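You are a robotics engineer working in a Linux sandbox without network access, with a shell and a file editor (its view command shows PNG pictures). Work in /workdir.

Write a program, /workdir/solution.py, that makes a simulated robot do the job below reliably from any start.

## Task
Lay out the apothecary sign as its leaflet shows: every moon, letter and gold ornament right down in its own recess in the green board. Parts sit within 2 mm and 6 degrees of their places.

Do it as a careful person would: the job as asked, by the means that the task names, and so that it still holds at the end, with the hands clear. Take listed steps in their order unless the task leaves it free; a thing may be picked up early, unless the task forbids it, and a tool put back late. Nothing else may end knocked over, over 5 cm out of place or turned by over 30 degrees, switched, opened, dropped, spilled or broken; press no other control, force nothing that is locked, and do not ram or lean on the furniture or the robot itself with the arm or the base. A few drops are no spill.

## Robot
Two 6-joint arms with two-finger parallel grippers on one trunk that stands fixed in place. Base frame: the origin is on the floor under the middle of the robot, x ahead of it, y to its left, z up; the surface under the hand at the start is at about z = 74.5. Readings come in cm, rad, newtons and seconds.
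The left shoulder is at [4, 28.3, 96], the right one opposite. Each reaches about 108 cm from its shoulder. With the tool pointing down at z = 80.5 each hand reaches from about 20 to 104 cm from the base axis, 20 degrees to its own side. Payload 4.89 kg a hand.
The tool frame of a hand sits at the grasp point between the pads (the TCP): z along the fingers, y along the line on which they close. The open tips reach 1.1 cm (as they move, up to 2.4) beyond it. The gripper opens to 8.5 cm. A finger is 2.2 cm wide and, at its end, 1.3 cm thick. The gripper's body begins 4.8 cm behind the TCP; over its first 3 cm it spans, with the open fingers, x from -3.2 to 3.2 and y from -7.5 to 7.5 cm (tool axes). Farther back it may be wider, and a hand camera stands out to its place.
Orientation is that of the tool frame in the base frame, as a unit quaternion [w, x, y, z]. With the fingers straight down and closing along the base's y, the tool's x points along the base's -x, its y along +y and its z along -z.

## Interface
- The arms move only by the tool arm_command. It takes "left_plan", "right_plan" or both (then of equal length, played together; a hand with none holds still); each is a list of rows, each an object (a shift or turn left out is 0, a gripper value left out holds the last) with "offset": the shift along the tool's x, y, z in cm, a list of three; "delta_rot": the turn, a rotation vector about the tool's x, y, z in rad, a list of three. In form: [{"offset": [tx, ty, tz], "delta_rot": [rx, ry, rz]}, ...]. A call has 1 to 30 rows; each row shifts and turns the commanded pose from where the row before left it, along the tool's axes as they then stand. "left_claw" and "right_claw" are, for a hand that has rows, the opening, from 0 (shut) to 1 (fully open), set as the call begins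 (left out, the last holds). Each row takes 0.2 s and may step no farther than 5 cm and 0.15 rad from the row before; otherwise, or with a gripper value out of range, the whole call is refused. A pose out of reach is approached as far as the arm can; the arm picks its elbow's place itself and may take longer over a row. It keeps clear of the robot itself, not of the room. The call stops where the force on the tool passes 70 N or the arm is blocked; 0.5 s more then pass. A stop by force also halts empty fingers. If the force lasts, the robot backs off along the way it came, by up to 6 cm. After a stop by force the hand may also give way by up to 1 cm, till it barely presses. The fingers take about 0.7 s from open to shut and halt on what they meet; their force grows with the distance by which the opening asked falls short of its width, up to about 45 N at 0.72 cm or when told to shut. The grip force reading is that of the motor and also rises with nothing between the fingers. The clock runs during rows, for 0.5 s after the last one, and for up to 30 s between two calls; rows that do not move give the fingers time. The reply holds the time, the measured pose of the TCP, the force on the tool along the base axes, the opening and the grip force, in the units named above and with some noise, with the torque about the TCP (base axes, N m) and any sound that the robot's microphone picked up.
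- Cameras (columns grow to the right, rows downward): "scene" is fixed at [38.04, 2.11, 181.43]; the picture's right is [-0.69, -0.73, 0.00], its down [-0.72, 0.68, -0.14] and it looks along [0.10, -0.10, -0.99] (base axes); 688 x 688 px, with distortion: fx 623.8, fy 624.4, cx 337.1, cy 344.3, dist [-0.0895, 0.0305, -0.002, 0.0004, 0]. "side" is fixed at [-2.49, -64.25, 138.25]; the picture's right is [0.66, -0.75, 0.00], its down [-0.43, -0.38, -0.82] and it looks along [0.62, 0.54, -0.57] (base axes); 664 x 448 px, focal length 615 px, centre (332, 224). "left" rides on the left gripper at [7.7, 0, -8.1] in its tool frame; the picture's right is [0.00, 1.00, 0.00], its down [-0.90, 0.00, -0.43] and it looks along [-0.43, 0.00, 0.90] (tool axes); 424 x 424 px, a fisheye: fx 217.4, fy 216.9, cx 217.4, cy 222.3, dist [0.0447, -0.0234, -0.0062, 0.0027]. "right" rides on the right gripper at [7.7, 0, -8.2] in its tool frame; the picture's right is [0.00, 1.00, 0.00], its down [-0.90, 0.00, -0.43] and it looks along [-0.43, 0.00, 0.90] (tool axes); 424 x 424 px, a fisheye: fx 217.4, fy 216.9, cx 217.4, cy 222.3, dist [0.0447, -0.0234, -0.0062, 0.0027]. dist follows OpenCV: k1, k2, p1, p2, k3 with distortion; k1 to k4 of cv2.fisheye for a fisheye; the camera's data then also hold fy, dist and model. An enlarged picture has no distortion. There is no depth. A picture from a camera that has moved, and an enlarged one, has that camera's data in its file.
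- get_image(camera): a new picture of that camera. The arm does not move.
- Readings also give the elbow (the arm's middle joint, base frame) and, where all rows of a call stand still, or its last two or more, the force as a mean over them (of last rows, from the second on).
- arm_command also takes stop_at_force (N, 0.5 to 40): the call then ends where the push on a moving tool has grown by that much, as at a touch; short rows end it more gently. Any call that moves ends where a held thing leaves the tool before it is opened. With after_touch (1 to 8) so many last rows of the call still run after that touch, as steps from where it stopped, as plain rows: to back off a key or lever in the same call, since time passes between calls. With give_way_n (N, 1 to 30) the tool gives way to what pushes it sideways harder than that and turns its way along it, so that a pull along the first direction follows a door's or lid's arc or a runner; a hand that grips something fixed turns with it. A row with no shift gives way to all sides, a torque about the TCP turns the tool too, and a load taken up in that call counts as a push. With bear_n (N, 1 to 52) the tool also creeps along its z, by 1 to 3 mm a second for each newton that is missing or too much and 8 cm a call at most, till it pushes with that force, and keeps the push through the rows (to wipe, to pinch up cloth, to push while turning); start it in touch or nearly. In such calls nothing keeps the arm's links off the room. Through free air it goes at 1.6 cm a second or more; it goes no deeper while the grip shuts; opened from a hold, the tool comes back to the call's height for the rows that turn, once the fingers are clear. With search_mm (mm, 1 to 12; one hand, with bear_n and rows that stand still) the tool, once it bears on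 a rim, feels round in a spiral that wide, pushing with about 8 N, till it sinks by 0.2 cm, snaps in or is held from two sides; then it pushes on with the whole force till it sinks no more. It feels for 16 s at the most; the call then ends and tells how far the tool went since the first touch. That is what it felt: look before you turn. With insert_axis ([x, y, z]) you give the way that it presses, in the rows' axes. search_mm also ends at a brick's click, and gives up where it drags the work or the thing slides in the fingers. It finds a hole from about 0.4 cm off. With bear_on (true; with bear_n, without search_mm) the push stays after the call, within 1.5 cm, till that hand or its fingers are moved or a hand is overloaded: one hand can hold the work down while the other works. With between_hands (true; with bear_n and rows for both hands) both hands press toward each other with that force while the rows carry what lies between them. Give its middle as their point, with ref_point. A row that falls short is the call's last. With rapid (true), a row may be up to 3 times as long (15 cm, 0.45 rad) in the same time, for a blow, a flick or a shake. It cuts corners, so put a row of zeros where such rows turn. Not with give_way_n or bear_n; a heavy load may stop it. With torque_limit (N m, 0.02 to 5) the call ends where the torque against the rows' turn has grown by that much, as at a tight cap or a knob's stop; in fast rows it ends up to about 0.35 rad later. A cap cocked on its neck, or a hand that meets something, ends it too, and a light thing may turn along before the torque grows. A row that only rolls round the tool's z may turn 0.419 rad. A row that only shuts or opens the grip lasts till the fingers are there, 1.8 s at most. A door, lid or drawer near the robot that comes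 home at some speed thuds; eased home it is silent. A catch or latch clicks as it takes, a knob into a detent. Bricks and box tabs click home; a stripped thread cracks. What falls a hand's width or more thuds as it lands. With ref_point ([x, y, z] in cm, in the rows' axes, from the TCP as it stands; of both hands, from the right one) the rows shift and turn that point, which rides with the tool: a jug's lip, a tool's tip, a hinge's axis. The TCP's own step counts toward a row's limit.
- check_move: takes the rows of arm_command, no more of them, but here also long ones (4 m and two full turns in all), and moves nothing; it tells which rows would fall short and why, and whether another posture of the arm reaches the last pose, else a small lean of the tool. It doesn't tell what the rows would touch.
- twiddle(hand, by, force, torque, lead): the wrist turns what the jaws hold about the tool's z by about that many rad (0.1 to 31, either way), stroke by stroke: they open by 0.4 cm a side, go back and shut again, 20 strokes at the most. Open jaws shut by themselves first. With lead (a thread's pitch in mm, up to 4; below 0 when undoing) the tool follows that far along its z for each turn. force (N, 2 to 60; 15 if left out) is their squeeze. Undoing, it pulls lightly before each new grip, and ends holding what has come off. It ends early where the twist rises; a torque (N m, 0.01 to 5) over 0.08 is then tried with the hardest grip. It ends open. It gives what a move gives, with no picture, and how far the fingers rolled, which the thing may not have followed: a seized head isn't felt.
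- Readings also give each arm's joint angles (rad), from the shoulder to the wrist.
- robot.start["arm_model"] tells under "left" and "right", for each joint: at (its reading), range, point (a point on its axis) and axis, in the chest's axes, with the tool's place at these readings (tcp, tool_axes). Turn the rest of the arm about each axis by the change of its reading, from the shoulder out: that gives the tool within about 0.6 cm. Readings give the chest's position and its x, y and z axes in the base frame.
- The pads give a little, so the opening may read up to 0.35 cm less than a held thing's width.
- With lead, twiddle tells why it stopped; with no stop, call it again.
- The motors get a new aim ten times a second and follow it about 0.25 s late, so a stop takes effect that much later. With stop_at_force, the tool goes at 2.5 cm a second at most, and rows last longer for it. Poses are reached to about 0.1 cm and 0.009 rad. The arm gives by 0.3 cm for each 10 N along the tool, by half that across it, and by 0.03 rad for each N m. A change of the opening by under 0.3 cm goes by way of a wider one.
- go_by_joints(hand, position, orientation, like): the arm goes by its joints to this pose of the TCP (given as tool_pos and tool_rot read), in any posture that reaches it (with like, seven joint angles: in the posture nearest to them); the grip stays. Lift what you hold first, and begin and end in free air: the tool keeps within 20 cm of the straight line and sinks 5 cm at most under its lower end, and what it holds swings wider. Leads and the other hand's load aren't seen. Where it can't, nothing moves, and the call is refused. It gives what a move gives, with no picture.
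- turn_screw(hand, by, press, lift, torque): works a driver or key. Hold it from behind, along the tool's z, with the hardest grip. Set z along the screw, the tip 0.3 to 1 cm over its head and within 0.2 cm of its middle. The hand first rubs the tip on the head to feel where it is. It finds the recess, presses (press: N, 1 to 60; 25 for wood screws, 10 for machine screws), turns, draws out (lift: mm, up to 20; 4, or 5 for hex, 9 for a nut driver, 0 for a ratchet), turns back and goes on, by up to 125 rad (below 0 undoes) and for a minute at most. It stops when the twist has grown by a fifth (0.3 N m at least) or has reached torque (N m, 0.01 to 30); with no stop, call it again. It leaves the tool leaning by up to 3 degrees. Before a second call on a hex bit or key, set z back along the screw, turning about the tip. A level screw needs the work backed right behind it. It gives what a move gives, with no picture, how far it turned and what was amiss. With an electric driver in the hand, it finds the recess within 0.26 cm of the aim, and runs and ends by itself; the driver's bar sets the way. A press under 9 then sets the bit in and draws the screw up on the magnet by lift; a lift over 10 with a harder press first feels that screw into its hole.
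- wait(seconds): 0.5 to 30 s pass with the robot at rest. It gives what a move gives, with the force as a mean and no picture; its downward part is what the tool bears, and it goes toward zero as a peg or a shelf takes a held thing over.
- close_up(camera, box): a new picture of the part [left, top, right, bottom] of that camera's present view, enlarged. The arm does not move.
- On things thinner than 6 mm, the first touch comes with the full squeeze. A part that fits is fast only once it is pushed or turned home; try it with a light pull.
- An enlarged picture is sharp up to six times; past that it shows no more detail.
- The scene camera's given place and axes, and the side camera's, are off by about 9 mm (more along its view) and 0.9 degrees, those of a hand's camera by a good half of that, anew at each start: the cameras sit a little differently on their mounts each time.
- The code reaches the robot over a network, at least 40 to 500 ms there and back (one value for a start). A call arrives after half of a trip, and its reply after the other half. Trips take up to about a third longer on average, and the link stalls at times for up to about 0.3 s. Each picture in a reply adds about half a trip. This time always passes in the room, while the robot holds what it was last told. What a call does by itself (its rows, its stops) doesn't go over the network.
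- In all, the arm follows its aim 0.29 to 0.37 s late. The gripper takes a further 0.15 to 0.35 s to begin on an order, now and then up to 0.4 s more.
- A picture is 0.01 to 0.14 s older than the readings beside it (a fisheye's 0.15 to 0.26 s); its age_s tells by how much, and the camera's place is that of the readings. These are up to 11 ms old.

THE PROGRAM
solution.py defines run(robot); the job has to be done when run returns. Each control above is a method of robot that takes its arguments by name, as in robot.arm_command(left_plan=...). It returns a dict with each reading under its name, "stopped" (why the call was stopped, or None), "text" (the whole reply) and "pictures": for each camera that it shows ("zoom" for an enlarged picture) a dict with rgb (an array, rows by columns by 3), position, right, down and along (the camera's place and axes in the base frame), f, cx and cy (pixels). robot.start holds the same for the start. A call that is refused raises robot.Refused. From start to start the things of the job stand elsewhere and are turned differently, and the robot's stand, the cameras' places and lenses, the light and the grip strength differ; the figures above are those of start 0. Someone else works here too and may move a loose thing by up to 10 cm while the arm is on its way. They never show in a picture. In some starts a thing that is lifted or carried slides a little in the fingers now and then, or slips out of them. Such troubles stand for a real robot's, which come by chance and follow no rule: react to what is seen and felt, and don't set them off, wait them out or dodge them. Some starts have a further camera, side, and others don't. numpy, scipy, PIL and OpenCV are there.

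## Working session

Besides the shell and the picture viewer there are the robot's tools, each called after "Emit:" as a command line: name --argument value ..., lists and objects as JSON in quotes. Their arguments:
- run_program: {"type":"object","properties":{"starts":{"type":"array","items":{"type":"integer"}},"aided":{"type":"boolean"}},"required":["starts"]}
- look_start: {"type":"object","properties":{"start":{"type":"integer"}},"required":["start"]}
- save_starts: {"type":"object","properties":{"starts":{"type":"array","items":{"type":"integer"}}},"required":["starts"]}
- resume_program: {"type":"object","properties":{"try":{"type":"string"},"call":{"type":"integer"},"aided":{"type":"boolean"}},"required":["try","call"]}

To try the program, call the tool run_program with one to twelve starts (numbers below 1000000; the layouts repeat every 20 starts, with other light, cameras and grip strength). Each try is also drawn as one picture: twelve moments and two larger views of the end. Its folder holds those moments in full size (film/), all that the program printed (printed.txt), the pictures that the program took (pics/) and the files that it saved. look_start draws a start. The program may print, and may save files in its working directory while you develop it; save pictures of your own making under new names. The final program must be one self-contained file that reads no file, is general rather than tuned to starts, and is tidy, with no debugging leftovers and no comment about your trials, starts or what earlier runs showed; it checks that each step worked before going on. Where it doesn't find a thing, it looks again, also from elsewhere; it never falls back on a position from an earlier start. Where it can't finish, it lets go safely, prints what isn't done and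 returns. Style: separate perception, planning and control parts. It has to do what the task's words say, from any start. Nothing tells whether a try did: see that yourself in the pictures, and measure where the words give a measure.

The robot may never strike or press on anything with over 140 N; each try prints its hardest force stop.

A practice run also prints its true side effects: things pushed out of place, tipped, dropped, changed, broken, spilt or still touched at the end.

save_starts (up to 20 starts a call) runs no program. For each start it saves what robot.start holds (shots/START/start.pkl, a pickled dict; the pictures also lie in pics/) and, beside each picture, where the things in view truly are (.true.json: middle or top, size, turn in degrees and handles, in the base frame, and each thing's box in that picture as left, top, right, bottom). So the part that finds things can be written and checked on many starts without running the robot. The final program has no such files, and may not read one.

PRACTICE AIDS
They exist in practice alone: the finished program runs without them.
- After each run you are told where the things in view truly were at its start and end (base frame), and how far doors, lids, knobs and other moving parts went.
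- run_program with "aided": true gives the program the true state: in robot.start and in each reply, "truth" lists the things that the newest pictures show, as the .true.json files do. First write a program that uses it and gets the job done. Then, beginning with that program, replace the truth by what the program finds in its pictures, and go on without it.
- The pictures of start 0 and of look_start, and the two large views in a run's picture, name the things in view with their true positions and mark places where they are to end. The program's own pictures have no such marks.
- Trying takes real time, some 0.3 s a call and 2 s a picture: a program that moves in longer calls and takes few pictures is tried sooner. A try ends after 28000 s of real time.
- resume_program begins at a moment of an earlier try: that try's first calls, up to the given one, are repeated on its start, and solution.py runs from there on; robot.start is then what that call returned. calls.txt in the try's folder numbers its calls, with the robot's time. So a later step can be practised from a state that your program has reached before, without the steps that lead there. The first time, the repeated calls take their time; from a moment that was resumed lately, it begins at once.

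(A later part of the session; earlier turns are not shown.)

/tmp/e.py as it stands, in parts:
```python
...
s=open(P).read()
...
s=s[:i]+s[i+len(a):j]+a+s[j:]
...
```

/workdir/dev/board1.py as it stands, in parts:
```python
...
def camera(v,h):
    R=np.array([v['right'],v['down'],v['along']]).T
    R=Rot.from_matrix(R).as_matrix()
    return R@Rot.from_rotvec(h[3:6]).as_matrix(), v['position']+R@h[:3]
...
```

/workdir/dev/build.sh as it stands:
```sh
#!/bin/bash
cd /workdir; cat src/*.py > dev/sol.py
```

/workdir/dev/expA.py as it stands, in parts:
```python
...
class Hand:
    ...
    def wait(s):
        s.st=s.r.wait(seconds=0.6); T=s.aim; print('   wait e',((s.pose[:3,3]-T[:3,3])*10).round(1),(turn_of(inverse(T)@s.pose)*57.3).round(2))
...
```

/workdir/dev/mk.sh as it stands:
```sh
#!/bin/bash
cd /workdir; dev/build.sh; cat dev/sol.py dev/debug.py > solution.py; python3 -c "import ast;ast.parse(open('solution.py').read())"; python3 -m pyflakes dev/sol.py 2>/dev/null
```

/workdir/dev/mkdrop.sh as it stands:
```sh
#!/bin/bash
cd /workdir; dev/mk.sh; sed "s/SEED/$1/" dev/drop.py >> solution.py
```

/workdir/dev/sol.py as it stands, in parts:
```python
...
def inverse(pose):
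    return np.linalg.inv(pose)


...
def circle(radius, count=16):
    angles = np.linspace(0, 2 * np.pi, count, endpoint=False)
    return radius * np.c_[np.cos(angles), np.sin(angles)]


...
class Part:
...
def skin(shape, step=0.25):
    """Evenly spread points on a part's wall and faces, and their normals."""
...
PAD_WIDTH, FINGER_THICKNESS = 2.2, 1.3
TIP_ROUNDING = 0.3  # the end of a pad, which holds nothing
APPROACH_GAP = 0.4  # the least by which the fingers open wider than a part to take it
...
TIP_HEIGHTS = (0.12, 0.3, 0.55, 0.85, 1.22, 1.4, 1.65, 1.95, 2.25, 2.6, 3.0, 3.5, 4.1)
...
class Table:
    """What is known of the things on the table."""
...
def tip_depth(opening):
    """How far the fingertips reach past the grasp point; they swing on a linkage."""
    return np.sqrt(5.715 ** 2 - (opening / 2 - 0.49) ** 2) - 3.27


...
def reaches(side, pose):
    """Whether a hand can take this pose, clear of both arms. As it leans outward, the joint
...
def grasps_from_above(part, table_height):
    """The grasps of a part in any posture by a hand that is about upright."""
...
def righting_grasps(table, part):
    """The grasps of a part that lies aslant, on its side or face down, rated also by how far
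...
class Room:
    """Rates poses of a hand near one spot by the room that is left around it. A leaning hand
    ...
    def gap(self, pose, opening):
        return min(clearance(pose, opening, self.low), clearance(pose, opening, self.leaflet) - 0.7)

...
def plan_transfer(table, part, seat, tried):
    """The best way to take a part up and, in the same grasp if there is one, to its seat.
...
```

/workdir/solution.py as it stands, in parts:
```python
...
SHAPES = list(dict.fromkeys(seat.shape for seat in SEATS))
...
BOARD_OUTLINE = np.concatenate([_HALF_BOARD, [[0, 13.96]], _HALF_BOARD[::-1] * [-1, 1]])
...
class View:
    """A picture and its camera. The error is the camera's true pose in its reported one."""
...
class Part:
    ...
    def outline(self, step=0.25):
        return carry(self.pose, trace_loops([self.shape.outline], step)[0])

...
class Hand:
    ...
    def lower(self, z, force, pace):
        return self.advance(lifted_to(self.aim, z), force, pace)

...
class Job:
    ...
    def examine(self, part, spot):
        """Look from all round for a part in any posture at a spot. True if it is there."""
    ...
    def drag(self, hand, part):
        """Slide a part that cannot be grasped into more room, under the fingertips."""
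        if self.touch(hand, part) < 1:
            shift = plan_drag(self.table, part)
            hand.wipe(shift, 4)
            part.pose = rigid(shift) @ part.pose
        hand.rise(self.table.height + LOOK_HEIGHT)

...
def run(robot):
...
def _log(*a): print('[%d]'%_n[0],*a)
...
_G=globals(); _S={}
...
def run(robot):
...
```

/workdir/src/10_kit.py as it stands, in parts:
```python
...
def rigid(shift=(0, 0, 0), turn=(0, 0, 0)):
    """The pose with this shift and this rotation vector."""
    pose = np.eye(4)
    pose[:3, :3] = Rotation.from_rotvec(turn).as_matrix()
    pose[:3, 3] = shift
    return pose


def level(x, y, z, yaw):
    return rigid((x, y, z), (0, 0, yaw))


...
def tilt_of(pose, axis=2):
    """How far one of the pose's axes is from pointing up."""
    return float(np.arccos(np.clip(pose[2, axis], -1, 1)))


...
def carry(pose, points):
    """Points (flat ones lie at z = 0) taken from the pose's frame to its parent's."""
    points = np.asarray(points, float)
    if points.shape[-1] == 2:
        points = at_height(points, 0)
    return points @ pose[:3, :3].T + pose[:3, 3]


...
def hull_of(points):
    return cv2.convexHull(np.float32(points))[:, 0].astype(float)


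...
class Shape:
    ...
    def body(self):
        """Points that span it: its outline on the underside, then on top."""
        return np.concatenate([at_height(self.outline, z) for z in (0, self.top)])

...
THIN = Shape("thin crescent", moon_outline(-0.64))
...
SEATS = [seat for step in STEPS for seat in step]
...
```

```bash
cd /workdir && cat dev/rl.py; cat > dev/t39.py <<'EOF'
from rl import *
B=np.array([[0.0131, 0.9999, 0.0, 60.1436], [-0.9999, 0.0131, 0.0, 14.0228], [0.0, 0.0, 1.0, 75.5966], [0.0, 0.0, 0.0, 1.0]])
t=Table(B,level(77,8.33,74.5,np.radians(-89.8)))
t.extent=hull_of(np.array([[40,55],[76,45],[74,-25],[43,-27]]))
sh=THIN; seat=SEATS[3]
def P_(x,y,z,yaw,pitch,roll=0): return level(x,y,z,np.radians(yaw))@rigid(turn=(0,np.radians(pitch),0))@rigid(turn=(np.radians(roll),0,0))
for pose in [P_(58.43,24.58,75.70,82.3,41),P_(58.25,24.52,75.73,84.6,38),P_(58.39,24.38,75.86,86.5,49.4),np.array([[0.232, -0.819, 0.524, 59.174], [0.558, 0.554, 0.618, 24.999], [-0.797, 0.149, 0.586, 75.852], [0.0, 0.0, 0.0, 1.0]])]:
    p=Part(sh,pose); t.loose=[p]
    print('centre',carry(pose,[0,0,.65]),'z',p.body()[:,2].min(),p.body()[:,2].max())
    raw=list(grasps_from_above(p,t.height)); gs=righting_grasps(t,p)
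    room=Room(t,p.pose,p,leaning=True)
    print(len(raw),len(gs))
    for g in sorted(raw,key=lambda g:-room.gap(p.pose@g.pose,g.width+APPROACH_GAP))[:6]:
        q=p.pose@g.pose; print('  raw gap %.2f lean %.0f w %.2f m %.2f'%(room.gap(q,g.width+APPROACH_GAP),np.degrees(tilt_of(q)),g.width,g.merit),reaches('left',q),carry(q,[0,0,-tip_depth(g.width)]))
    for g in sorted(gs,key=lambda g:-room.gap(p.pose@g.pose,g.width+APPROACH_GAP))[:3]:
        q=p.pose@g.pose; print('  ok gap %.2f lean %.0f w %.2f m %.2f'%(room.gap(q,g.width+APPROACH_GAP),np.degrees(tilt_of(q)),g.width,g.merit),reaches('left',q))
    print(plan_transfer(t,p,seat,[]))
EOF
timeout 300 python3 dev/t39.py
```

```text
# run log access: pictures by call number
from t5 import *
import re,sol
np.set_printoptions(suppress=True,precision=2,linewidth=200)
class Run:
    def __init__(s,name):
        s.dir='runs/'+name
        calls=[int(l.split()[0]) for l in open(s.dir+'/calls.txt') if 'close_up' in l or 'get_image' in l]
        pics=sorted([f for f in glob.glob(s.dir+'/pics/*.png') if '/000_' not in f],key=lambda f:int(f.split('/')[-1].split('_')[0]))
        s.pic=dict(zip(calls,pics)); s.lines=[l.rstrip() for l in open(s.dir+'/printed.txt') if l.startswith('[')]
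    def view(s,n,err=np.eye(4)): return View(load(s.pic[n]),err)
def P(t):
    m=re.search(r'\((\S+) (\S+) (\S+) y(\S+) t(\S+)\)',t); x,y,z,a,_=map(float,m.groups()); return level(x,y,z,np.radians(a))
def pp(T): return '(%.2f %.2f %.2f y%.1f t%.1f)'%(*T[:3,3],np.degrees(yaw_of(T)),np.degrees(tilt_of(T)))
BY={s.name:s for s in SHAPES}

def cams(run):
    out={}
    for l in run.lines:
        m=re.match(r'\[\d+\] CAM (\w+) (\[\[.*?\]\]) (\[\[.*\]\])',l)
        if m: out[m.group(1)]=np.array(eval(m.group(2)))
    return out
def measures(run,key=''):
    C=cams(run)
    for l in run.lines:
        m=re.match(r'\[(\d+)\]   measure (left|right) (.*?) \(',l)
        if m and key in l:
            n=int(m.group(1)); yield n,BY[m.group(3)],P(l),[run.view(k,C[m.group(2)]) for k in (n-2,n)]
centre [58.49 25.   76.19] z 75.30385493983862 77.077267514451
194 194
  raw gap 3.57 lean 0 w 3.61 m 0.06 True [58.49 24.99 75.72]
  raw gap 3.57 lean 0 w 3.61 m 0.06 True [58.49 24.99 75.72]
  raw gap 3.18 lean 0 w 3.61 m 0.02 True [58.54 25.38 75.72]
  raw gap 3.18 lean 0 w 3.61 m 0.02 True [58.54 25.38 75.72]
  raw gap 2.78 lean 0 w 3.61 m -0.02 True [58.59 25.78 75.72]
  raw gap 2.78 lean 0 w 3.61 m -0.02 True [58.59 25.78 75.72]
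  ok gap 3.57 lean 0 w 3.61 m -0.00 True
  ok gap 3.57 lean 0 w 3.61 m -0.00 True
  ok gap 3.18 lean 0 w 3.61 m 0.02 True
Plan(side='left', grasp=Grasp(pose=array([[ 0.75,  0.  , -0.66, -0.9 ],
       [ 0.  ,  1.  ,  0.  , -0.  ],
       [ 0.66,  0.  ,  0.75,  2.27],
       [ 0.  ,  0.  ,  0.  ,  1.  ]]), width=np.float64(3.6106683678258307), depth=0, merit=np.float64(0.02134606307459845), up=2), opening=np.float64(5.210668367825831), place=None, score=np.float64(-4.5987844972087695))
centre [58.29 24.92 76.24] z 75.35824800604115 77.1261659736476
252 246
  raw gap 9.30 lean 0 w 3.61 m -0.04 True [58.29 24.9  75.9 ]
  raw gap 9.30 lean 0 w 3.61 m -0.04 True [58.29 24.9  75.9 ]
  raw gap 9.30 lean 0 w 3.61 m -0.08 True [58.32 25.3  75.9 ]
  raw gap 9.30 lean 0 w 3.61 m -0.08 True [58.32 25.3  75.9 ]
  raw gap 9.30 lean 0 w 3.61 m -0.12 True [58.36 25.7  75.9 ]
  raw gap 9.30 lean 0 w 3.61 m -0.12 True [58.36 25.7  75.9 ]
  ok gap 9.30 lean 0 w 3.61 m -0.04 True
  ok gap 9.30 lean 0 w 3.61 m -0.04 True
  ok gap 9.30 lean 0 w 3.61 m -0.08 True
Plan(side='left', grasp=Grasp(pose=array([[ 0.79,  0.  , -0.62, -0.79],
       [ 0.  ,  1.  ,  0.  , -0.  ],
       [ 0.62,  0.  ,  0.79,  2.28],
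       [ 0.  ,  0.  ,  0.  ,  1.  ]]), width=np.float64(3.6106683678258307), depth=0, merit=np.float64(0.14672809827699157), up=2), opening=np.float64(5.210668367825831), place=None, score=np.float64(-4.474139987090241))
centre [58.42 24.87 76.28] z 75.40153275173148 77.16447373071412
228 228
  raw gap 9.30 lean 0 w 3.61 m -0.15 True [58.42 24.86 75.9 ]
  raw gap 9.30 lean 0 w 3.61 m -0.15 True [58.42 24.86 75.9 ]
  raw gap 9.30 lean 0 w 3.61 m -0.19 True [58.44 25.26 75.9 ]
  raw gap 9.30 lean 0 w 3.61 m -0.19 True [58.44 25.26 75.9 ]
  raw gap 9.30 lean 0 w 3.61 m -0.23 True [58.47 25.66 75.9 ]
  raw gap 9.30 lean 0 w 3.61 m -0.23 True [58.47 25.66 75.9 ]
  ok gap 9.30 lean 0 w 3.61 m -0.19 True
  ok gap 9.30 lean 0 w 3.61 m -0.19 True
  ok gap 9.30 lean 0 w 3.61 m -0.23 True
Plan(side='left', grasp=Grasp(pose=array([[ 0.65,  0.  , -0.76, -1.06],
       [ 0.  ,  1.  ,  0.  , -0.  ],
       [ 0.76,  0.  ,  0.65,  2.07],
       [ 0.  ,  0.  ,  0.  ,  1.  ]]), width=np.float64(3.6106683678258307), depth=0, merit=np.float64(0.13470961527874065), up=2), opening=np.float64(5.210668367825831), place=None, score=np.float64(-4.489510041998153))
centre [59.51 25.4  76.23] z 75.12664350628853 77.12372290049792
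726 660
  raw gap -0.36 lean 41 w 3.61 m 0.31 True [60.17 26.42 76.05]
  raw gap -0.42 lean 40 w 1.30 m 0.43 True [58.83 25.77 76.45]
  raw gap -0.42 lean 40 w 1.30 m 0.43 True [58.83 25.77 76.45]
  raw gap -0.47 lean 41 w 3.61 m 0.14 True [59.39 25.26 76.05]
  raw gap -0.47 lean 41 w 3.61 m 0.14 True [59.39 25.26 76.05]
  raw gap -0.47 lean 40 w 1.30 m 0.29 True [58.51 26.05 76.45]
  ok gap -0.42 lean 40 w 1.30 m -2.62 True
  ok gap -0.42 lean 40 w 1.30 m -3.10 True
  ok gap -0.42 lean 40 w 1.30 m -1.29 True
None
```

```bash
cd /workdir && grep -n 'CAM\|mount' runs/030_start19/printed.txt | cut -c1-420; sed -n '620,634p' runs/030_start19/calls.txt | cut -c1-160; grep '^\[625\] SAMPLE' runs/030_start19/printed.txt | cut -c1-2600; grep -n 'class Part' -A45 src/*.py | cut -c1-150
```

```text
3:[16] mount [-7.7   0.    8.21] [0.02 0.04 0.  ]
6:[31] mount [-7.68  0.    8.14] [0.04 0.02 0.  ]
10:[34] CAM left [[0.999979, -0.004599, 0.004496, -0.427062], [0.004617, 0.999982, -0.003921, 0.03869], [-0.004478, 0.003942, 0.999982, 0.273441], [0.0, 0.0, 0.0, 1.0]] [[-0.000997, 0.902556, 0.430572, -7.701575], [0.999999, 0.001195, -0.000189, 0.001853], [-0.000685, 0.430571, -0.902556, 8.209476], [0.0, 0.0, 0.0, 1.0]]
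11:[34] CAM right [[0.999997, -0.001457, -0.001783, 0.243369], [0.001455, 0.999999, -0.000674, 0.366128], [0.001783, 0.000671, 0.999998, 0.073556], [0.0, 0.0, 0.0, 1.0]] [[-0.000749, 0.903084, 0.429463, -7.683672], [1.0, 0.000814, 3.2e-05, 0.000506], [-0.000321, 0.429463, -0.903084, 8.137525], [0.0, 0.0, 0.0, 1.0]]
12:[34] CAM scene [[0.999767, 0.0162, -0.014235, -0.227467], [-0.016242, 0.999864, -0.002848, 0.412422], [0.014187, 0.003078, 0.999895, -0.998608], [0.0, 0.0, 0.0, 1.0]] [[1.0, 0.0, 0.0, 0.0], [0.0, 1.0, 0.0, 0.0], [0.0, 0.0, 1.0, 0.0], [0.0, 0.0, 0.0, 1.0]]
620 1589.1 s arm_command
621 1589.2 s close_up
622 1591.8 s arm_command
623 1591.9 s close_up
624 1594.2 s arm_command
625 1594.4 s close_up
626 1600.2 s arm_command
627 1602.0 s arm_command
628 1605.2 s arm_command
629 1606.4 s wait
630 1610.0 s arm_command
631 1611.9 s arm_command
632 1615.4 s arm_command
633 1615.5 s close_up
634 1617.3 s arm_command
[625] SAMPLE {'shape': 'thin crescent', 'truth': {'name': 'thin crescent moon', 'centre': [58.4, 24.8, 76.2], 'size': [1.2, 3.7, 1.3], 'yaw': 85.0, 'tilt': 140, 'foot_top_z': [75.0, 77.3]}, 'good': True, 'board': [[0.0131, 0.9999, 0.0, 60.1436], [-0.9999, 0.0131, 0.0, 14.0228], [0.0, 0.0, 1.0, 75.5966], [0.0, 0.0, 0.0, 1.0]], 'others': [('letter E', [[-0.05, 0.999, 0.0, 51.316], [-0.999, -0.05, 0.0, -19.499], [0.0, 0.0, 1.0, 74.497], [0.0, 0.0, 0.0, 1.0]]), ('letter E', [[-0.633, 0.775, 0.0, 52.608], [-0.775, -0.633, 0.0, 52.118], [0.0, 0.0, 1.0, 74.497], [0.0, 0.0, 0.0, 1.0]]), ('letter R', [[0.958, -0.286, 0.0, 42.046], [0.286, 0.958, 0.0, 39.762], [0.0, 0.0, 1.0, 74.497], [0.0, 0.0, 0.0, 1.0]]), ('letter S', [[-0.148, 0.989, 0.0, 59.247], [-0.989, -0.148, 0.0, -8.534], [0.0, 0.0, 1.0, 74.497], [0.0, 0.0, 0.0, 1.0]]), ('right gold scroll', [[-0.992, 0.123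, 0.0, 64.722], [-0.123, -0.992, 0.0, 39.085], [0.0, 0.0, 1.0, 74.497], [0.0, 0.0, 0.0, 1.0]]), ('letter F', [[-0.379, 0.925, 0.0, 49.2], [-0.925, -0.379, 0.0, 37.386], [0.0, 0.0, 1.0, 74.497], [0.0, 0.0, 0.0, 1.0]]), ('letter A', [[-0.51, 0.86, 0.0, 62.115], [-0.86, -0.51, 0.0, 48.682], [0.0, 0.0, 1.0, 74.497], [0.0, 0.0, 0.0, 1.0]]), ('letter A', [[0.302, -0.953, 0.0, 45.44], [0.953, 0.302, 0.0, -25.6], [0.0, 0.0, 1.0, 74.497], [0.0, 0.0, 0.0, 1.0]]), ('gibbous moon', [[0.454, 0.891, 0.0, 42.835], [-0.891, 0.454, 0.0, -17.599], [0.0, 0.0, 1.0, 74.497], [0.0, 0.0, 0.0, 1.0]]), ('letter I', [[0.992, -0.129, 0.0, 52.172], [0.129, 0.992, 0.0, -12.632], [0.0, 0.0, 1.0, 74.497], [0.0, 0.0, 0.0, 1.0]]), ('full moon', [[0.999, -0.036, 0.0, 40.706], [0.036, 0.999, 0.0, 52.362], [0.0, 0.0, 1.0, 74.497], [0.0, 0.0, 0.0, 1.0]]), ('thick crescent', [[0.405, 0.914, 0.0, 41.737], [-0.914, 0.405, 0.0, 28.219], [0.0, 0.0, 1.0, 74.497], [0.0, 0.0, 0.0, 1.0]]), ('left gold scroll', [[-0.165, 0.986, 0.0, 73.131], [-0.986, -0.165, 0.0, -22.356], [0.0, 0.0, 1.0, 74.497], [0.0, 0.0, 0.0, 1.0]]), ('gold crest', [[0.644, 0.765, 0.0, 74.756], [-0.765, 0.644, 0.0, 42.034], [0.0, 0.0, 1.0, 74.497], [0.0, 0.0, 0.0, 1.0]]), ('half moon', [[0.013, 1.0, 0.0, 54.175], [-1.0, 0.013, 0.0, 16.925], [0.0, 0.0, 1.0, 75.097], [0.0, 0.0, 0.0, 1.0]]), ('crescent', [[0.013, 1.0, 0.0, 54.022], [-1.0, 0.013, 0.0, 6.502], [0.0, 0.0, 1.0, 75.097], [0.0, 0.0, 0.0, 1.0]])]}
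src/20_see.py:108:class PartEdges:
src/20_see.py-109-    """The edges of a part's nearer face and of its foot."""
src/20_see.py-110-
src/20_see.py-111-    def __init__(self, shape):
src/20_see.py-112-        self.shape = shape
src/20_see.py-113-        self.points, self.normals = trace_loops([shape.outline] + shape.holes, 0.06)
src/20_see.py-114-        self.outer = distance_to(shape.outline, self.points) > -1e-6
src/20_see.py-115-
src/20_see.py-116-    def seen_from(self, eye):
src/20_see.py-117-        shape, points, normals, height = self.shape, self.points, self.normals, self.shape.height
src/20_see.py-118-        face = near_face(shape, eye)
src/20_see.py-119-        eye = carry(face, eye)
src/20_see.py-120-        slope = (eye[:2] - points) / max(eye[2], 1)
src/20_see.py-121-        facing = (slope * normals).sum(1)
src/20_see.py-122-        foot = self.outer & (facing > 0.15) & (shape.gold or not shape.foot)
src/20_see.py-123-        rays = points[foot, None] + slope[foot, None] * np.linspace(0.1, height, 6)[:, None]
src/20_see.py-124-        foot[foot] = (distance_to(shape.outline, rays) > 0).all(1)
src/20_see.py-125-        rings = [(at_height(points[foot], shape.foot), normals[foot])]
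src/20_see.py-126-        if shape.gold:  # at a slant the relief hides the far edge; a low wall blurs the near one
src/20_see.py-127-            clear = (facing > -0.55) & ~(foot & (shape.foot > 0))
src/20_see.py-128-            rings.append((at_height(points[clear], height - BEVEL), normals[clear]))
src/20_see.py-129-        else:
src/20_see.py-130-            rings.append((at_height(points, height - BEVEL), normals))
src/20_see.py-131-            rings.append((at_height(points - BEVEL * normals, height), normals))
src/20_see.py-132-        points, normals = (np.concatenate(ring) for ring in zip(*rings))
src/20_see.py-133-        return carry(face, points), normals, None
src/20_see.py-134-
src/20_see.py-135-    def tones(self, colours, _):
src/20_see.py-136-        if self.shape.gold:
src/20_see.py-137-            return excess(colours, RED, GREEN) / 0.008
src/20_see.py-138-        return colours / (0.03 * colours.mean((1, 2), keepdims=True) + 0.9)
src/20_see.py-139-
src/20_see.py-140-
src/20_see.py-141-def hidden(shape, points, eye):
src/20_see.py-142-    """Which of these points on a part it hides from an eye, both given in its frame."""
src/20_see.py-143-    shares = np.arange(0.3, 4, 0.2)[:, None] / np.linalg.norm(eye)
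src/20_see.py-144-    rays = points[:, None] + shares * (eye - points)[:, None]
src/20_see.py-145-    inside = abs(rays[..., 2] - shape.height / 2) < shape.height / 2 - 0.03
src/20_see.py-146-    inside[inside] = distance_to(shape.outline, rays[inside][:, :2]) < -0.02
src/20_see.py-147-    return inside.any(1)
src/20_see.py-148-
src/20_see.py-149-
src/20_see.py-150-class PaleEdges:
src/20_see.py-151-    """The borders of the surfaces of a plain part that face up. These are pale however it
src/20_see.py-152-    lies, while the steep ones are in shade or mirror the ground."""
src/20_see.py-153-
--
src/30_find.py:93:class Part:
src/30_find.py-94-    shape: Shape
src/30_find.py-95-    pose: np.ndarray
src/30_find.py-96-    likeness: float = 1.0  # how much of its outline the picture bears out, up to 1
src/30_find.py-97-    view: View = None  # in which it was seen
src/30_find.py-98-
src/30_find.py-99-    def adopt(self, seen):
src/30_find.py-100-        self.pose, self.likeness, self.view = seen.pose, seen.likeness, seen.view
src/30_find.py-101-
src/30_find.py-102-    @property
src/30_find.py-103-    def merit(self):
src/30_find.py-104-        """Ranks rival readings of a spot: a longer outline borne out as well is the better."""
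src/30_find.py-105-        return (self.likeness - 0.35) * self.shape.perimeter ** 0.5
src/30_find.py-106-
src/30_find.py-107-    def outline(self, step=0.25):
src/30_find.py-108-        return carry(self.pose, trace_loops([self.shape.outline], step)[0])
src/30_find.py-109-
src/30_find.py-110-    def brim(self):
src/30_find.py-111-        return self.outline() + [0, 0, self.shape.top - BEVEL]
src/30_find.py-112-
src/30_find.py-113-    def body(self):
src/30_find.py-114-        return carry(self.pose, self.shape.body)
src/30_find.py-115-
src/30_find.py-116-    def holds(self, point):
src/30_find.py-117-        """Whether a point lies within the space that the part takes."""
src/30_find.py-118-        point = carry(inverse(self.pose), point)
src/30_find.py-119-        return (abs(point[2] - self.shape.height / 2) < 0.8
src/30_find.py-120-                and distance_to(hull_of(self.shape.outline), point[:2]) < -0.1)
src/30_find.py-121-
src/30_find.py-122-    def overlaps(self, other):
src/30_find.py-123-        if apart(self.pose, other.pose) > self.shape.radius + other.shape.radius:
src/30_find.py-124-            return False
src/30_find.py-125-        points = carry(inverse(other.pose), self.outline())[:, :2]
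src/30_find.py-126-        return (apart(self.pose, other.pose) < 1
src/30_find.py-127-                or distance_to(other.shape.outline, points).min() < -0.12)
src/30_find.py-128-
src/30_find.py-129-
src/30_find.py-130-def face_of(view, shape, pose):
src/30_find.py-131-    """The plane of the face that a part shows to a view."""
src/30_find.py-132-    return pose @ near_face(shape, view.eye_in(pose)) @ rigid((0, 0, shape.height - BEVEL))
src/30_find.py-133-
src/30_find.py-134-
src/30_find.py-135-def silhouette(shape, eye):
src/30_find.py-136-    """The shape as it shows from over its face: gold walls are of one colour with that."""
src/30_find.py-137-    if not shape.gold:
src/30_find.py-138-        return shape
```

```bash
cd /workdir && cat > dev/res19.py <<'EOF'

# ---- resumed state of 030_start19 at call 625
import re as _re
_SRC=SRCTEXT
def _true(shape,near):
    k=shape.name.lower()
    names={'crescent':'crescent moon','thin crescent':'thin crescent moon','thick crescent':'thick crescent moon'}
    c=[x for x in _S.get('truth') or [] if x['name']==names.get(k,k) or x['name']=='sign '+k]
    return min(c,key=lambda x:np.linalg.norm(np.array(x['centre'][:2])-near)) if c else None
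_init=Job.__init__
def _ini(j,robot):
    st=dict(robot.wait(seconds=0.5)); st['pictures']={k:robot.get_image(camera=k)['pictures'][k] for k in('scene','left','right')}
    robot.start=st; _init(j,robot)
    for k,(e,m,b) in _SRC['cams'].items():
        if k=='scene': j.scene.error=np.array(e)
        else: h=j.hands[k]; h.camera.error=np.array(e); h.mount=np.array(m); h.bias=np.array(b); h.aim=h.pose
    t=j.table; t.board=np.array(_SRC['board']); t.leaflet=level(77,8.33,74.5,np.radians(-89.8))
    by={s.name:s for s in SHAPES}
    for n,p in _SRC['others']:
        p=np.array(p)
        if p[2,3]>75: t.filled.append([s for s in SEATS if s.shape is by[n]][0])
        else: t.loose.append(Part(by[n],p))
    t.extent=hull_of(np.concatenate([p.outline() for p in t.loose]+[carry(t.board,BOARD_OUTLINE)])[:,:2])
    j.first_view=View(st['pictures']['scene'],j.scene.error)
Job.__init__=_ini
def _do(j):
    t=j.table; part=Part(THIN,level(58.4,24.6,75.7,0)); t.loose.append(part); seat=SEATS[3]; h=j.hands['left']
    j.examine(part,np.array([58.4,24.8,76])); _log(part.pose.round(3).tolist(),_true(THIN,[58,25]))
    EXPERIMENT
Job.do=_do
EOF
cat > dev/mkres.py <<'EOF'
import re,sys,subprocess,numpy as np
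L=open('runs/030_start19/printed.txt').read().splitlines()
cams={}
bias={'left':[.02,.04,0],'right':[.04,.02,0],'scene':0}
for l in L:
    m=re.match(r'\[\d+\] CAM (\w+) (\[\[.*?\]\]) (\[\[.*\]\])',l)
    if m: cams[m.group(1)]=(eval(m.group(2)),eval(m.group(3)),bias[m.group(1)])
    if l.startswith('[625] SAMPLE'): s=eval(l[13:])
src={'cams':cams,'board':s['board'],'others':s['others']}
subprocess.run('dev/mk.sh')
exp='\n    '.join(sys.stdin.read().splitlines())
open('solution.py','a').write(open('dev/res19.py').read().replace('SRCTEXT',repr(src)).replace('EXPERIMENT',exp))
EOF
python3 dev/mkres.py <<'EOF'
_log('plan',plan_transfer(t,part,seat,[]))
_G['plan_drag']=lambda *a:np.array([0,2.5,0])
j.drag(h,part); j.examine(part,np.array([58.4,25.8,76])); _log(part.pose.round(3).tolist(),_true(THIN,[58,25]))
_G['plan_drag']=lambda *a:np.array([0,-2.5,0])
if plan_transfer(t,part,seat,[]) is None:
    j.drag(h,part); j.examine(part,np.array([58.4,23.8,76])); _log(part.pose.round(3).tolist(),_true(THIN,[58,25]))
_log('plan',plan_transfer(t,part,seat,[]))
EOF
python3 -c "import ast;ast.parse(open('solution.py').read())"
```

```text
(no output)
```

Emit:
resume_program --try "030_start19" --call 625 --aided true

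```text
start 19: the program ran to its end; ended at 1635 s after 35 calls; force stops 1, the hardest at 97 N; side effects: none; picture: runs/031_start19/film.png
truly, at the start (base frame, cm): recessed sign board middle [60.1, 14.0, 75.2], turned -89.0 degrees; full moon middle [40.7, 52.4, 75.1], turned 167.0 degrees; gibbous moon middle [42.8, -17.6, 75.1], turned -63.0 degrees; half moon middle [63.4, -17.1, 75.1], turned 21.0 degrees; thick crescent moon middle [41.7, 28.2, 75.1], turned -66.0 degrees; crescent moon middle [42.0, -8.1, 75.1], turned 138.0 degrees; thin crescent moon middle [57.6, 37.8, 75.1], turned -90.0 degrees; sign letter a middle [62.1, 48.7, 75.1], turned -121.0 degrees; sign letter f middle [49.2, 37.3, 75.1], turned -113.0 degrees; sign letter a middle [45.4, -25.6, 75.1], turned 72.0 degrees; sign letter e middle [52.6, 52.1, 75.1], turned -129.0 degrees; sign letter r middle [42.0, 39.8, 75.1], turned 17.0 degrees; sign letter i middle [52.1, -12.6, 75.1], turned -173.0 degrees; sign letter e middle [51.3, -19.5, 75.1], turned -93.0 degrees; sign letter s middle [59.2, -8.5, 75.1], turned -98.0 degrees; gold scroll middle [73.0, -22.4, 75.2], turned -99.0 degrees
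truly, at the end (base frame, cm): recessed sign board middle [66.5, 13.4, 75.2], turned -52.0 degrees; full moon middle [40.7, 52.4, 75.1], turned 167.0 degrees; gibbous moon middle [42.8, -17.6, 75.1], turned -63.0 degrees; half moon middle [67.6, 12.1, 76.2], turned -168.0 degrees; thick crescent moon middle [40.4, 27.7, 75.1], turned -101.0 degrees; crescent moon middle [73.5, 4.7, 76.3], turned -117.0 degrees; thin crescent moon middle [57.8, 37.4, 75.1], turned -108.0 degrees; sign letter a middle [62.1, 48.7, 75.1], turned -121.0 degrees; sign letter f middle [49.2, 37.3, 75.1], turned -113.0 degrees; sign letter a middle [45.4, -25.6, 75.1], turned 72.0 degrees; sign letter e middle [52.6, 52.1, 75.1], turned -129.0 degrees; sign letter r middle [42.0, 39.8, 75.1], turned 17.0 degrees; sign letter i middle [52.1, -12.6, 75.1], turned -173.0 degrees; sign letter e middle [51.3, -19.5, 75.1], turned -93.0 degrees; sign letter s middle [65.7, -17.2, 75.1], turned -77.0 degrees; gold scroll middle [73.0, -22.4, 75.2], turned -99.0 degrees
ess.
Not done: the letter E is not in its recess.
Not done: the letter F is not in its recess.
Not done: the letter A is not in its recess.
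Not done: the gold crest is not in its recess.
Not done: the left gold scroll is not in its recess.
Not done: the right gold scroll is not in its recess.
cpu 8
...................................................................................................
...................................................................................................
...................................................................................................
...................................................................................................
...................................................................................................
...................................................................................................
...................................................................................................
...................................................................................................
...................................................................................................
...................................................................................................
...................................................................................................
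...................................................................................................
...................................................................................................
...................................................................................................
...................................................................................................
...................................................................................................
...................................................................................................
...................................................................................................
...................................................................................................
...................................................................................................
...................................................................................................
...................................................................................................
```

```bash
cd /workdir; grep '^\[' runs/031_start19/printed.txt | cut -c1-330; head -5 runs/031_start19/calls.txt; tail -40 runs/031_start19/calls.txt | cut -c1-200
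```

```text
[16]   tumbled thin crescent 6 [58.4 24.8 76.8] (61.21 26.23 73.67 y-101.2 t76.4) 0.11 (59.38 23.15 77.59 y-72.8 t72.4) 0.03 (59.28 24.26 72.44 y-68.0 t56.6) 0.00
[16]   pale (59.33 21.29 75.34 y-91.9 t66.5) 0.43 (63.27 25.94 76.29 y-90.5 t47.9) 0.39
[16]   EXAMINE False left thin crescent [58.4 24.8 76. ] (58.40 24.60 75.70 y0.0 t0.0)
[16] [[1.0, 0.0, 0.0, 58.4], [0.0, 1.0, 0.0, 24.6], [0.0, 0.0, 1.0, 75.7], [0.0, 0.0, 0.0, 1.0]] {'name': 'thin crescent moon', 'centre': [57.8, 37.4, 75.1], 'size': [1.2, 3.7, 1.3], 'yaw': -108.0, 'tilt': 0, 'foot_top_z': [74.5, 75.8]}
[16] plan Plan(side='left', grasp=Grasp(pose=array([[ 0.  , -1.  ,  0.  , -0.11],
[19]   touch -2.0 [-0.1 -0.0 -0.4]
[20]   wipe (58.47 26.96 77.97 y88.1 t0.0) [-0.1 -3.3 6.4]
[21] DRAG thin crescent (58.40 24.60 75.70 y0.0 t0.0) -> (58.40 27.10 75.70 y0.0 t0.0)
[34]   tumbled thin crescent 6 [58.4 25.8 76.8] (60.22 27.01 73.94 y-128.7 t88.5) 0.09 (60.85 26.19 74.14 y-114.6 t81.9) 0.07 (56.34 25.58 74.06 y-143.5 t86.5) 0.04
[34]   pale
[34]   EXAMINE False left thin crescent [58.4 25.8 76. ] (58.40 27.10 75.70 y0.0 t0.0)
[34] [[1.0, 0.0, 0.0, 58.4], [0.0, 1.0, 0.0, 27.1], [0.0, 0.0, 1.0, 75.7], [0.0, 0.0, 0.0, 1.0]] {'name': 'thin crescent moon', 'centre': [57.8, 37.4, 75.1], 'size': [1.2, 3.7, 1.3], 'yaw': -108.0, 'tilt': 0, 'foot_top_z': [74.5, 75.8]}
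[34] plan Plan(side='left', grasp=Grasp(pose=array([[ 0.  , -1.  ,  0.  , -0.11],
1 2.4 s arm_command
2 6.5 s arm_command
3 6.6 s get_image
4 14.9 s arm_command
5 14.9 s close_up
621 1567.3 s close_up
622 1569.7 s arm_command
623 1569.8 s close_up
624 1572.2 s arm_command
625 1572.3 s close_up
626 1573.5 s wait
627 1573.5 s get_image
628 1573.8 s get_image
629 1573.9 s get_image
630 1580.3 s arm_command
631 1580.4 s close_up
632 1582.8 s arm_command
633 1582.9 s close_up
634 1585.3 s arm_command
635 1585.4 s close_up
636 1587.4 s arm_command
637 1587.5 s close_up
638 1589.9 s arm_command
639 1590.0 s close_up
640 1592.4 s arm_command
641 1592.5 s close_up
642 1599.1 s arm_command
643 1600.8 s arm_command
644 1603.7 s arm_command
645 1607.2 s arm_command
646 1609.3 s arm_command
647 1610.7 s arm_command
648 1616.4 s arm_command
649 1616.5 s close_up
650 1618.9 s arm_command
651 1619.0 s close_up
652 1621.3 s arm_command
653 1621.5 s close_up
654 1623.4 s arm_command
655 1623.5 s close_up
656 1625.9 s arm_command
657 1626.0 s close_up
658 1628.4 s arm_command
659 1628.5 s close_up
660 1635.3 s arm_command
```

View /workdir/runs/031_start19/film.png

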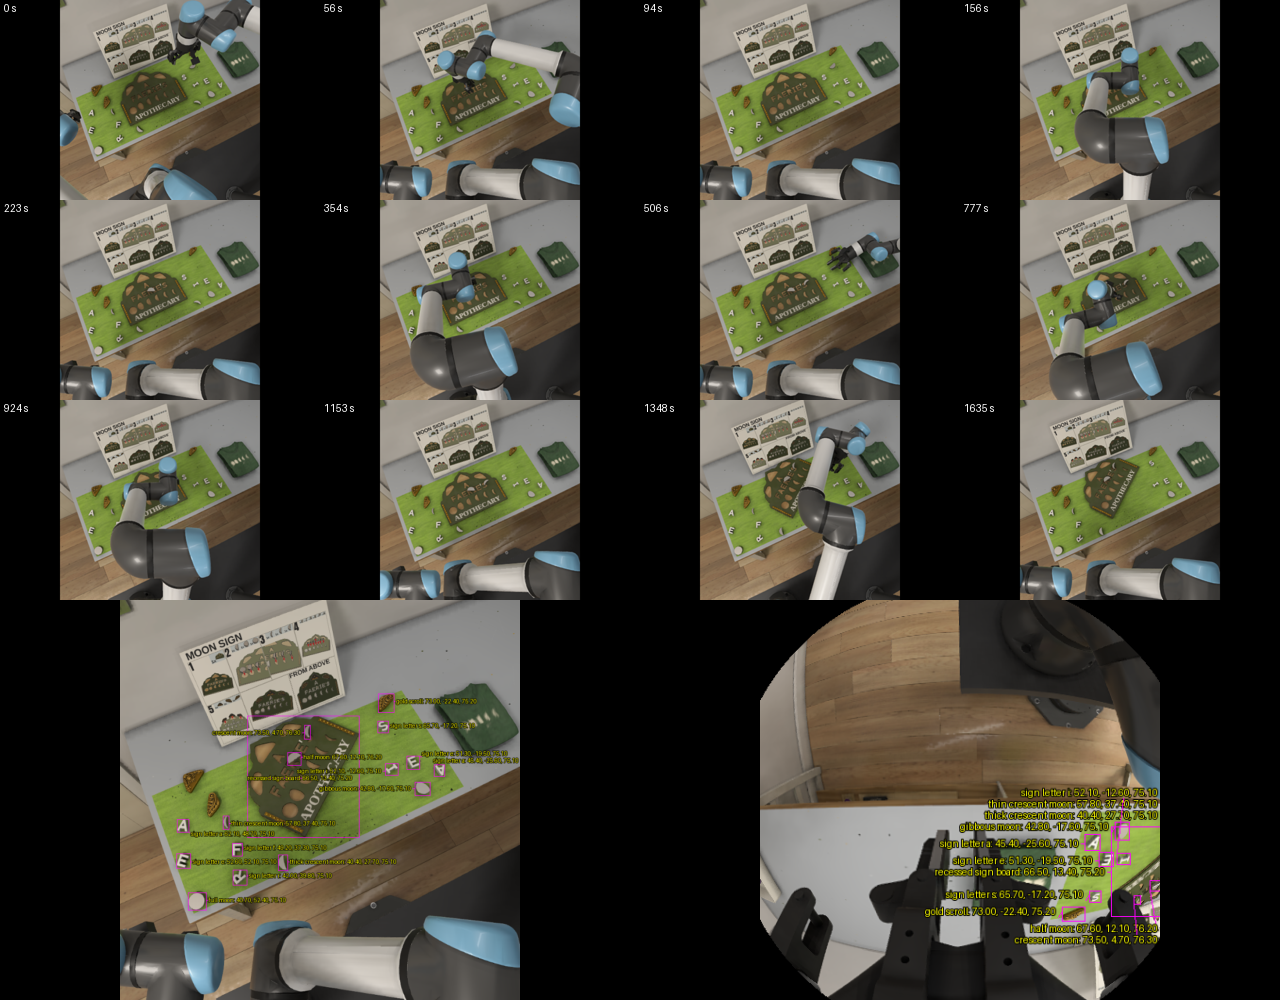

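```bash
cd /workdir && cp -r src backup/src_v6c && cat > dev/t40.py <<'EOF'
from rl import *
import sol
B=np.array([[0.0131, 0.9999, 0.0, 60.1436], [-0.9999, 0.0131, 0.0, 14.0228], [0.0, 0.0, 1.0, 75.5966], [0.0, 0.0, 0.0, 1.0]])
t=Table(B,level(77,8.33,74.5,np.radians(-89.8)))
t.extent=hull_of(np.array([[40,55],[76,45],[74,-25],[43,-27]]))
sh=THIN; seat=SEATS[3]
def P_(x,y,z,yaw,pitch,roll=0): return level(x,y,z,np.radians(yaw))@rigid(turn=(0,np.radians(pitch),0))@rigid(turn=(np.radians(roll),0,0))
def loose(points):
    x, y, z = points.T
    narrow = (abs(x) < PAD_WIDTH / 2 - 0.12) & (z > TIP_ROUNDING + 0.04)
    wide = (abs(x) < PAD_WIDTH / 2 + 0.2) & (z > 0)
    if narrow.sum() < 10: return None
    low, high = y[narrow].min(), y[narrow].max()
    lower, upper = (points[narrow & touching][:, ::2] @ circle(1, 8).T for touching in (y < low + 0.03, y > high - 0.03))
    levers = (upper.max(0) - lower.min(0)).reshape(2, -1).min(0)
    return low,high,(min(levers.min(), 0.2) + min(levers.max(), 1.0) - 0.5 - 3 * (np.ptp(y[wide]) - (high - low))),levers.min(),np.ptp(y[wide]) - (high - low)
for pose in [P_(58.43,24.58,75.70,82.3,41,10),P_(58.25,24.52,75.73,84.6,38,-10),P_(58.39,24.38,75.86,86.5,49.4,12),np.array([[0.232, -0.819, 0.524, 59.174], [0.558, 0.554, 0.618, 24.999], [-0.797, 0.149, 0.586, 75.852], [0.0, 0.0, 0.0, 1.0]])]:
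    p=Part(sh,pose); t.loose=[p]
    print('centre',carry(pose,[0,0,.65]),'z',p.body()[:,2].min(),p.body()[:,2].max(),plan_transfer(t,p,seat,[]) is not None)
    pts=carry(pose,skin(sh,.1)[0]); c=carry(pose,sh.centre); out=[]
    for yaw in np.radians(np.arange(0,180,10)):
        for aside in np.linspace(-1.6,1.6,9):
            for h in TIP_HEIGHTS[4:]:
                T=level(*c[:2],74.5+h,yaw)@rigid((aside,0,0)); r=loose(carry(inverse(T),pts))
                if r: out.append((r[2],np.degrees(yaw),aside,h,r[1]-r[0],r[3],r[4]))
    for o in sorted(out)[::-1][:6]: print('   m %.2f yaw %.0f aside %.1f h %.2f w %.2f lever %.2f wedge %.2f'%o)
EOF
timeout 300 python3 dev/t40.py
```

```text
centre [58.6  24.98 76.18] z 75.08879803621069 77.08840233209965 False
   m -0.12 yaw 170 aside -0.4 h 1.22 w 1.53 lever -0.06 wedge 0.13
   m -0.28 yaw 160 aside 0.4 h 1.22 w 1.55 lever -0.27 wedge 0.10
   m -0.44 yaw 160 aside 0.4 h 1.40 w 1.37 lever -0.09 wedge 0.28
   m -0.61 yaw 80 aside 1.2 h 1.22 w 3.67 lever -0.02 wedge 0.07
   m -0.61 yaw 80 aside 0.8 h 1.22 w 3.67 lever -0.02 wedge 0.07
   m -0.61 yaw 80 aside 0.4 h 1.22 w 3.67 lever -0.02 wedge 0.07
centre [58.17 24.92 76.23] z 75.13316126186821 77.1421762927785 False
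   m -0.12 yaw 0 aside 0.0 h 1.22 w 1.53 lever -0.29 wedge 0.11
   m -0.22 yaw 10 aside 0.8 h 1.22 w 1.53 lever -0.45 wedge 0.03
   m -0.52 yaw 10 aside 0.8 h 1.40 w 1.42 lever -0.34 wedge 0.14
   m -0.54 yaw 0 aside 0.0 h 1.40 w 1.42 lever -0.18 wedge 0.22
   m -0.58 yaw 90 aside 1.2 h 1.22 w 3.66 lever -0.08 wedge 0.06
   m -0.62 yaw 90 aside 0.8 h 1.22 w 3.67 lever -0.13 wedge 0.05
centre [58.55 24.85 76.27] z 75.18014096910166 77.17137671157502 False
   m 0.00 yaw 160 aside 0.8 h 1.40 w 1.59 lever -0.09 wedge 0.02
   m 0.00 yaw 160 aside 0.8 h 1.22 w 1.59 lever -0.09 wedge 0.02
   m -0.03 yaw 170 aside -0.4 h 1.40 w 1.55 lever 0.11 wedge 0.16
   m -0.41 yaw 170 aside -0.8 h 1.40 w 1.55 lever 0.08 wedge 0.16
   m -0.64 yaw 160 aside 0.8 h 1.65 w 1.36 lever 0.00 wedge 0.24
   m -0.68 yaw 80 aside 1.2 h 1.22 w 3.66 lever -0.10 wedge 0.06
centre [59.51 25.4  76.23] z 75.12664350628853 77.12372290049792 False
   m 0.25 yaw 150 aside -0.4 h 1.22 w 1.58 lever 0.24 wedge 0.09
   m -0.20 yaw 150 aside -0.8 h 1.40 w 1.55 lever 0.10 wedge 0.07
   m -0.26 yaw 150 aside -0.8 h 1.22 w 1.57 lever 0.12 wedge 0.09
   m -0.66 yaw 130 aside 1.6 h 1.22 w 1.47 lever -0.19 wedge 0.08
   m -0.68 yaw 130 aside 1.6 h 1.40 w 1.47 lever -0.19 wedge 0.08
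   m -0.68 yaw 140 aside 0.8 h 1.65 w 1.31 lever 0.01 wedge 0.30
```

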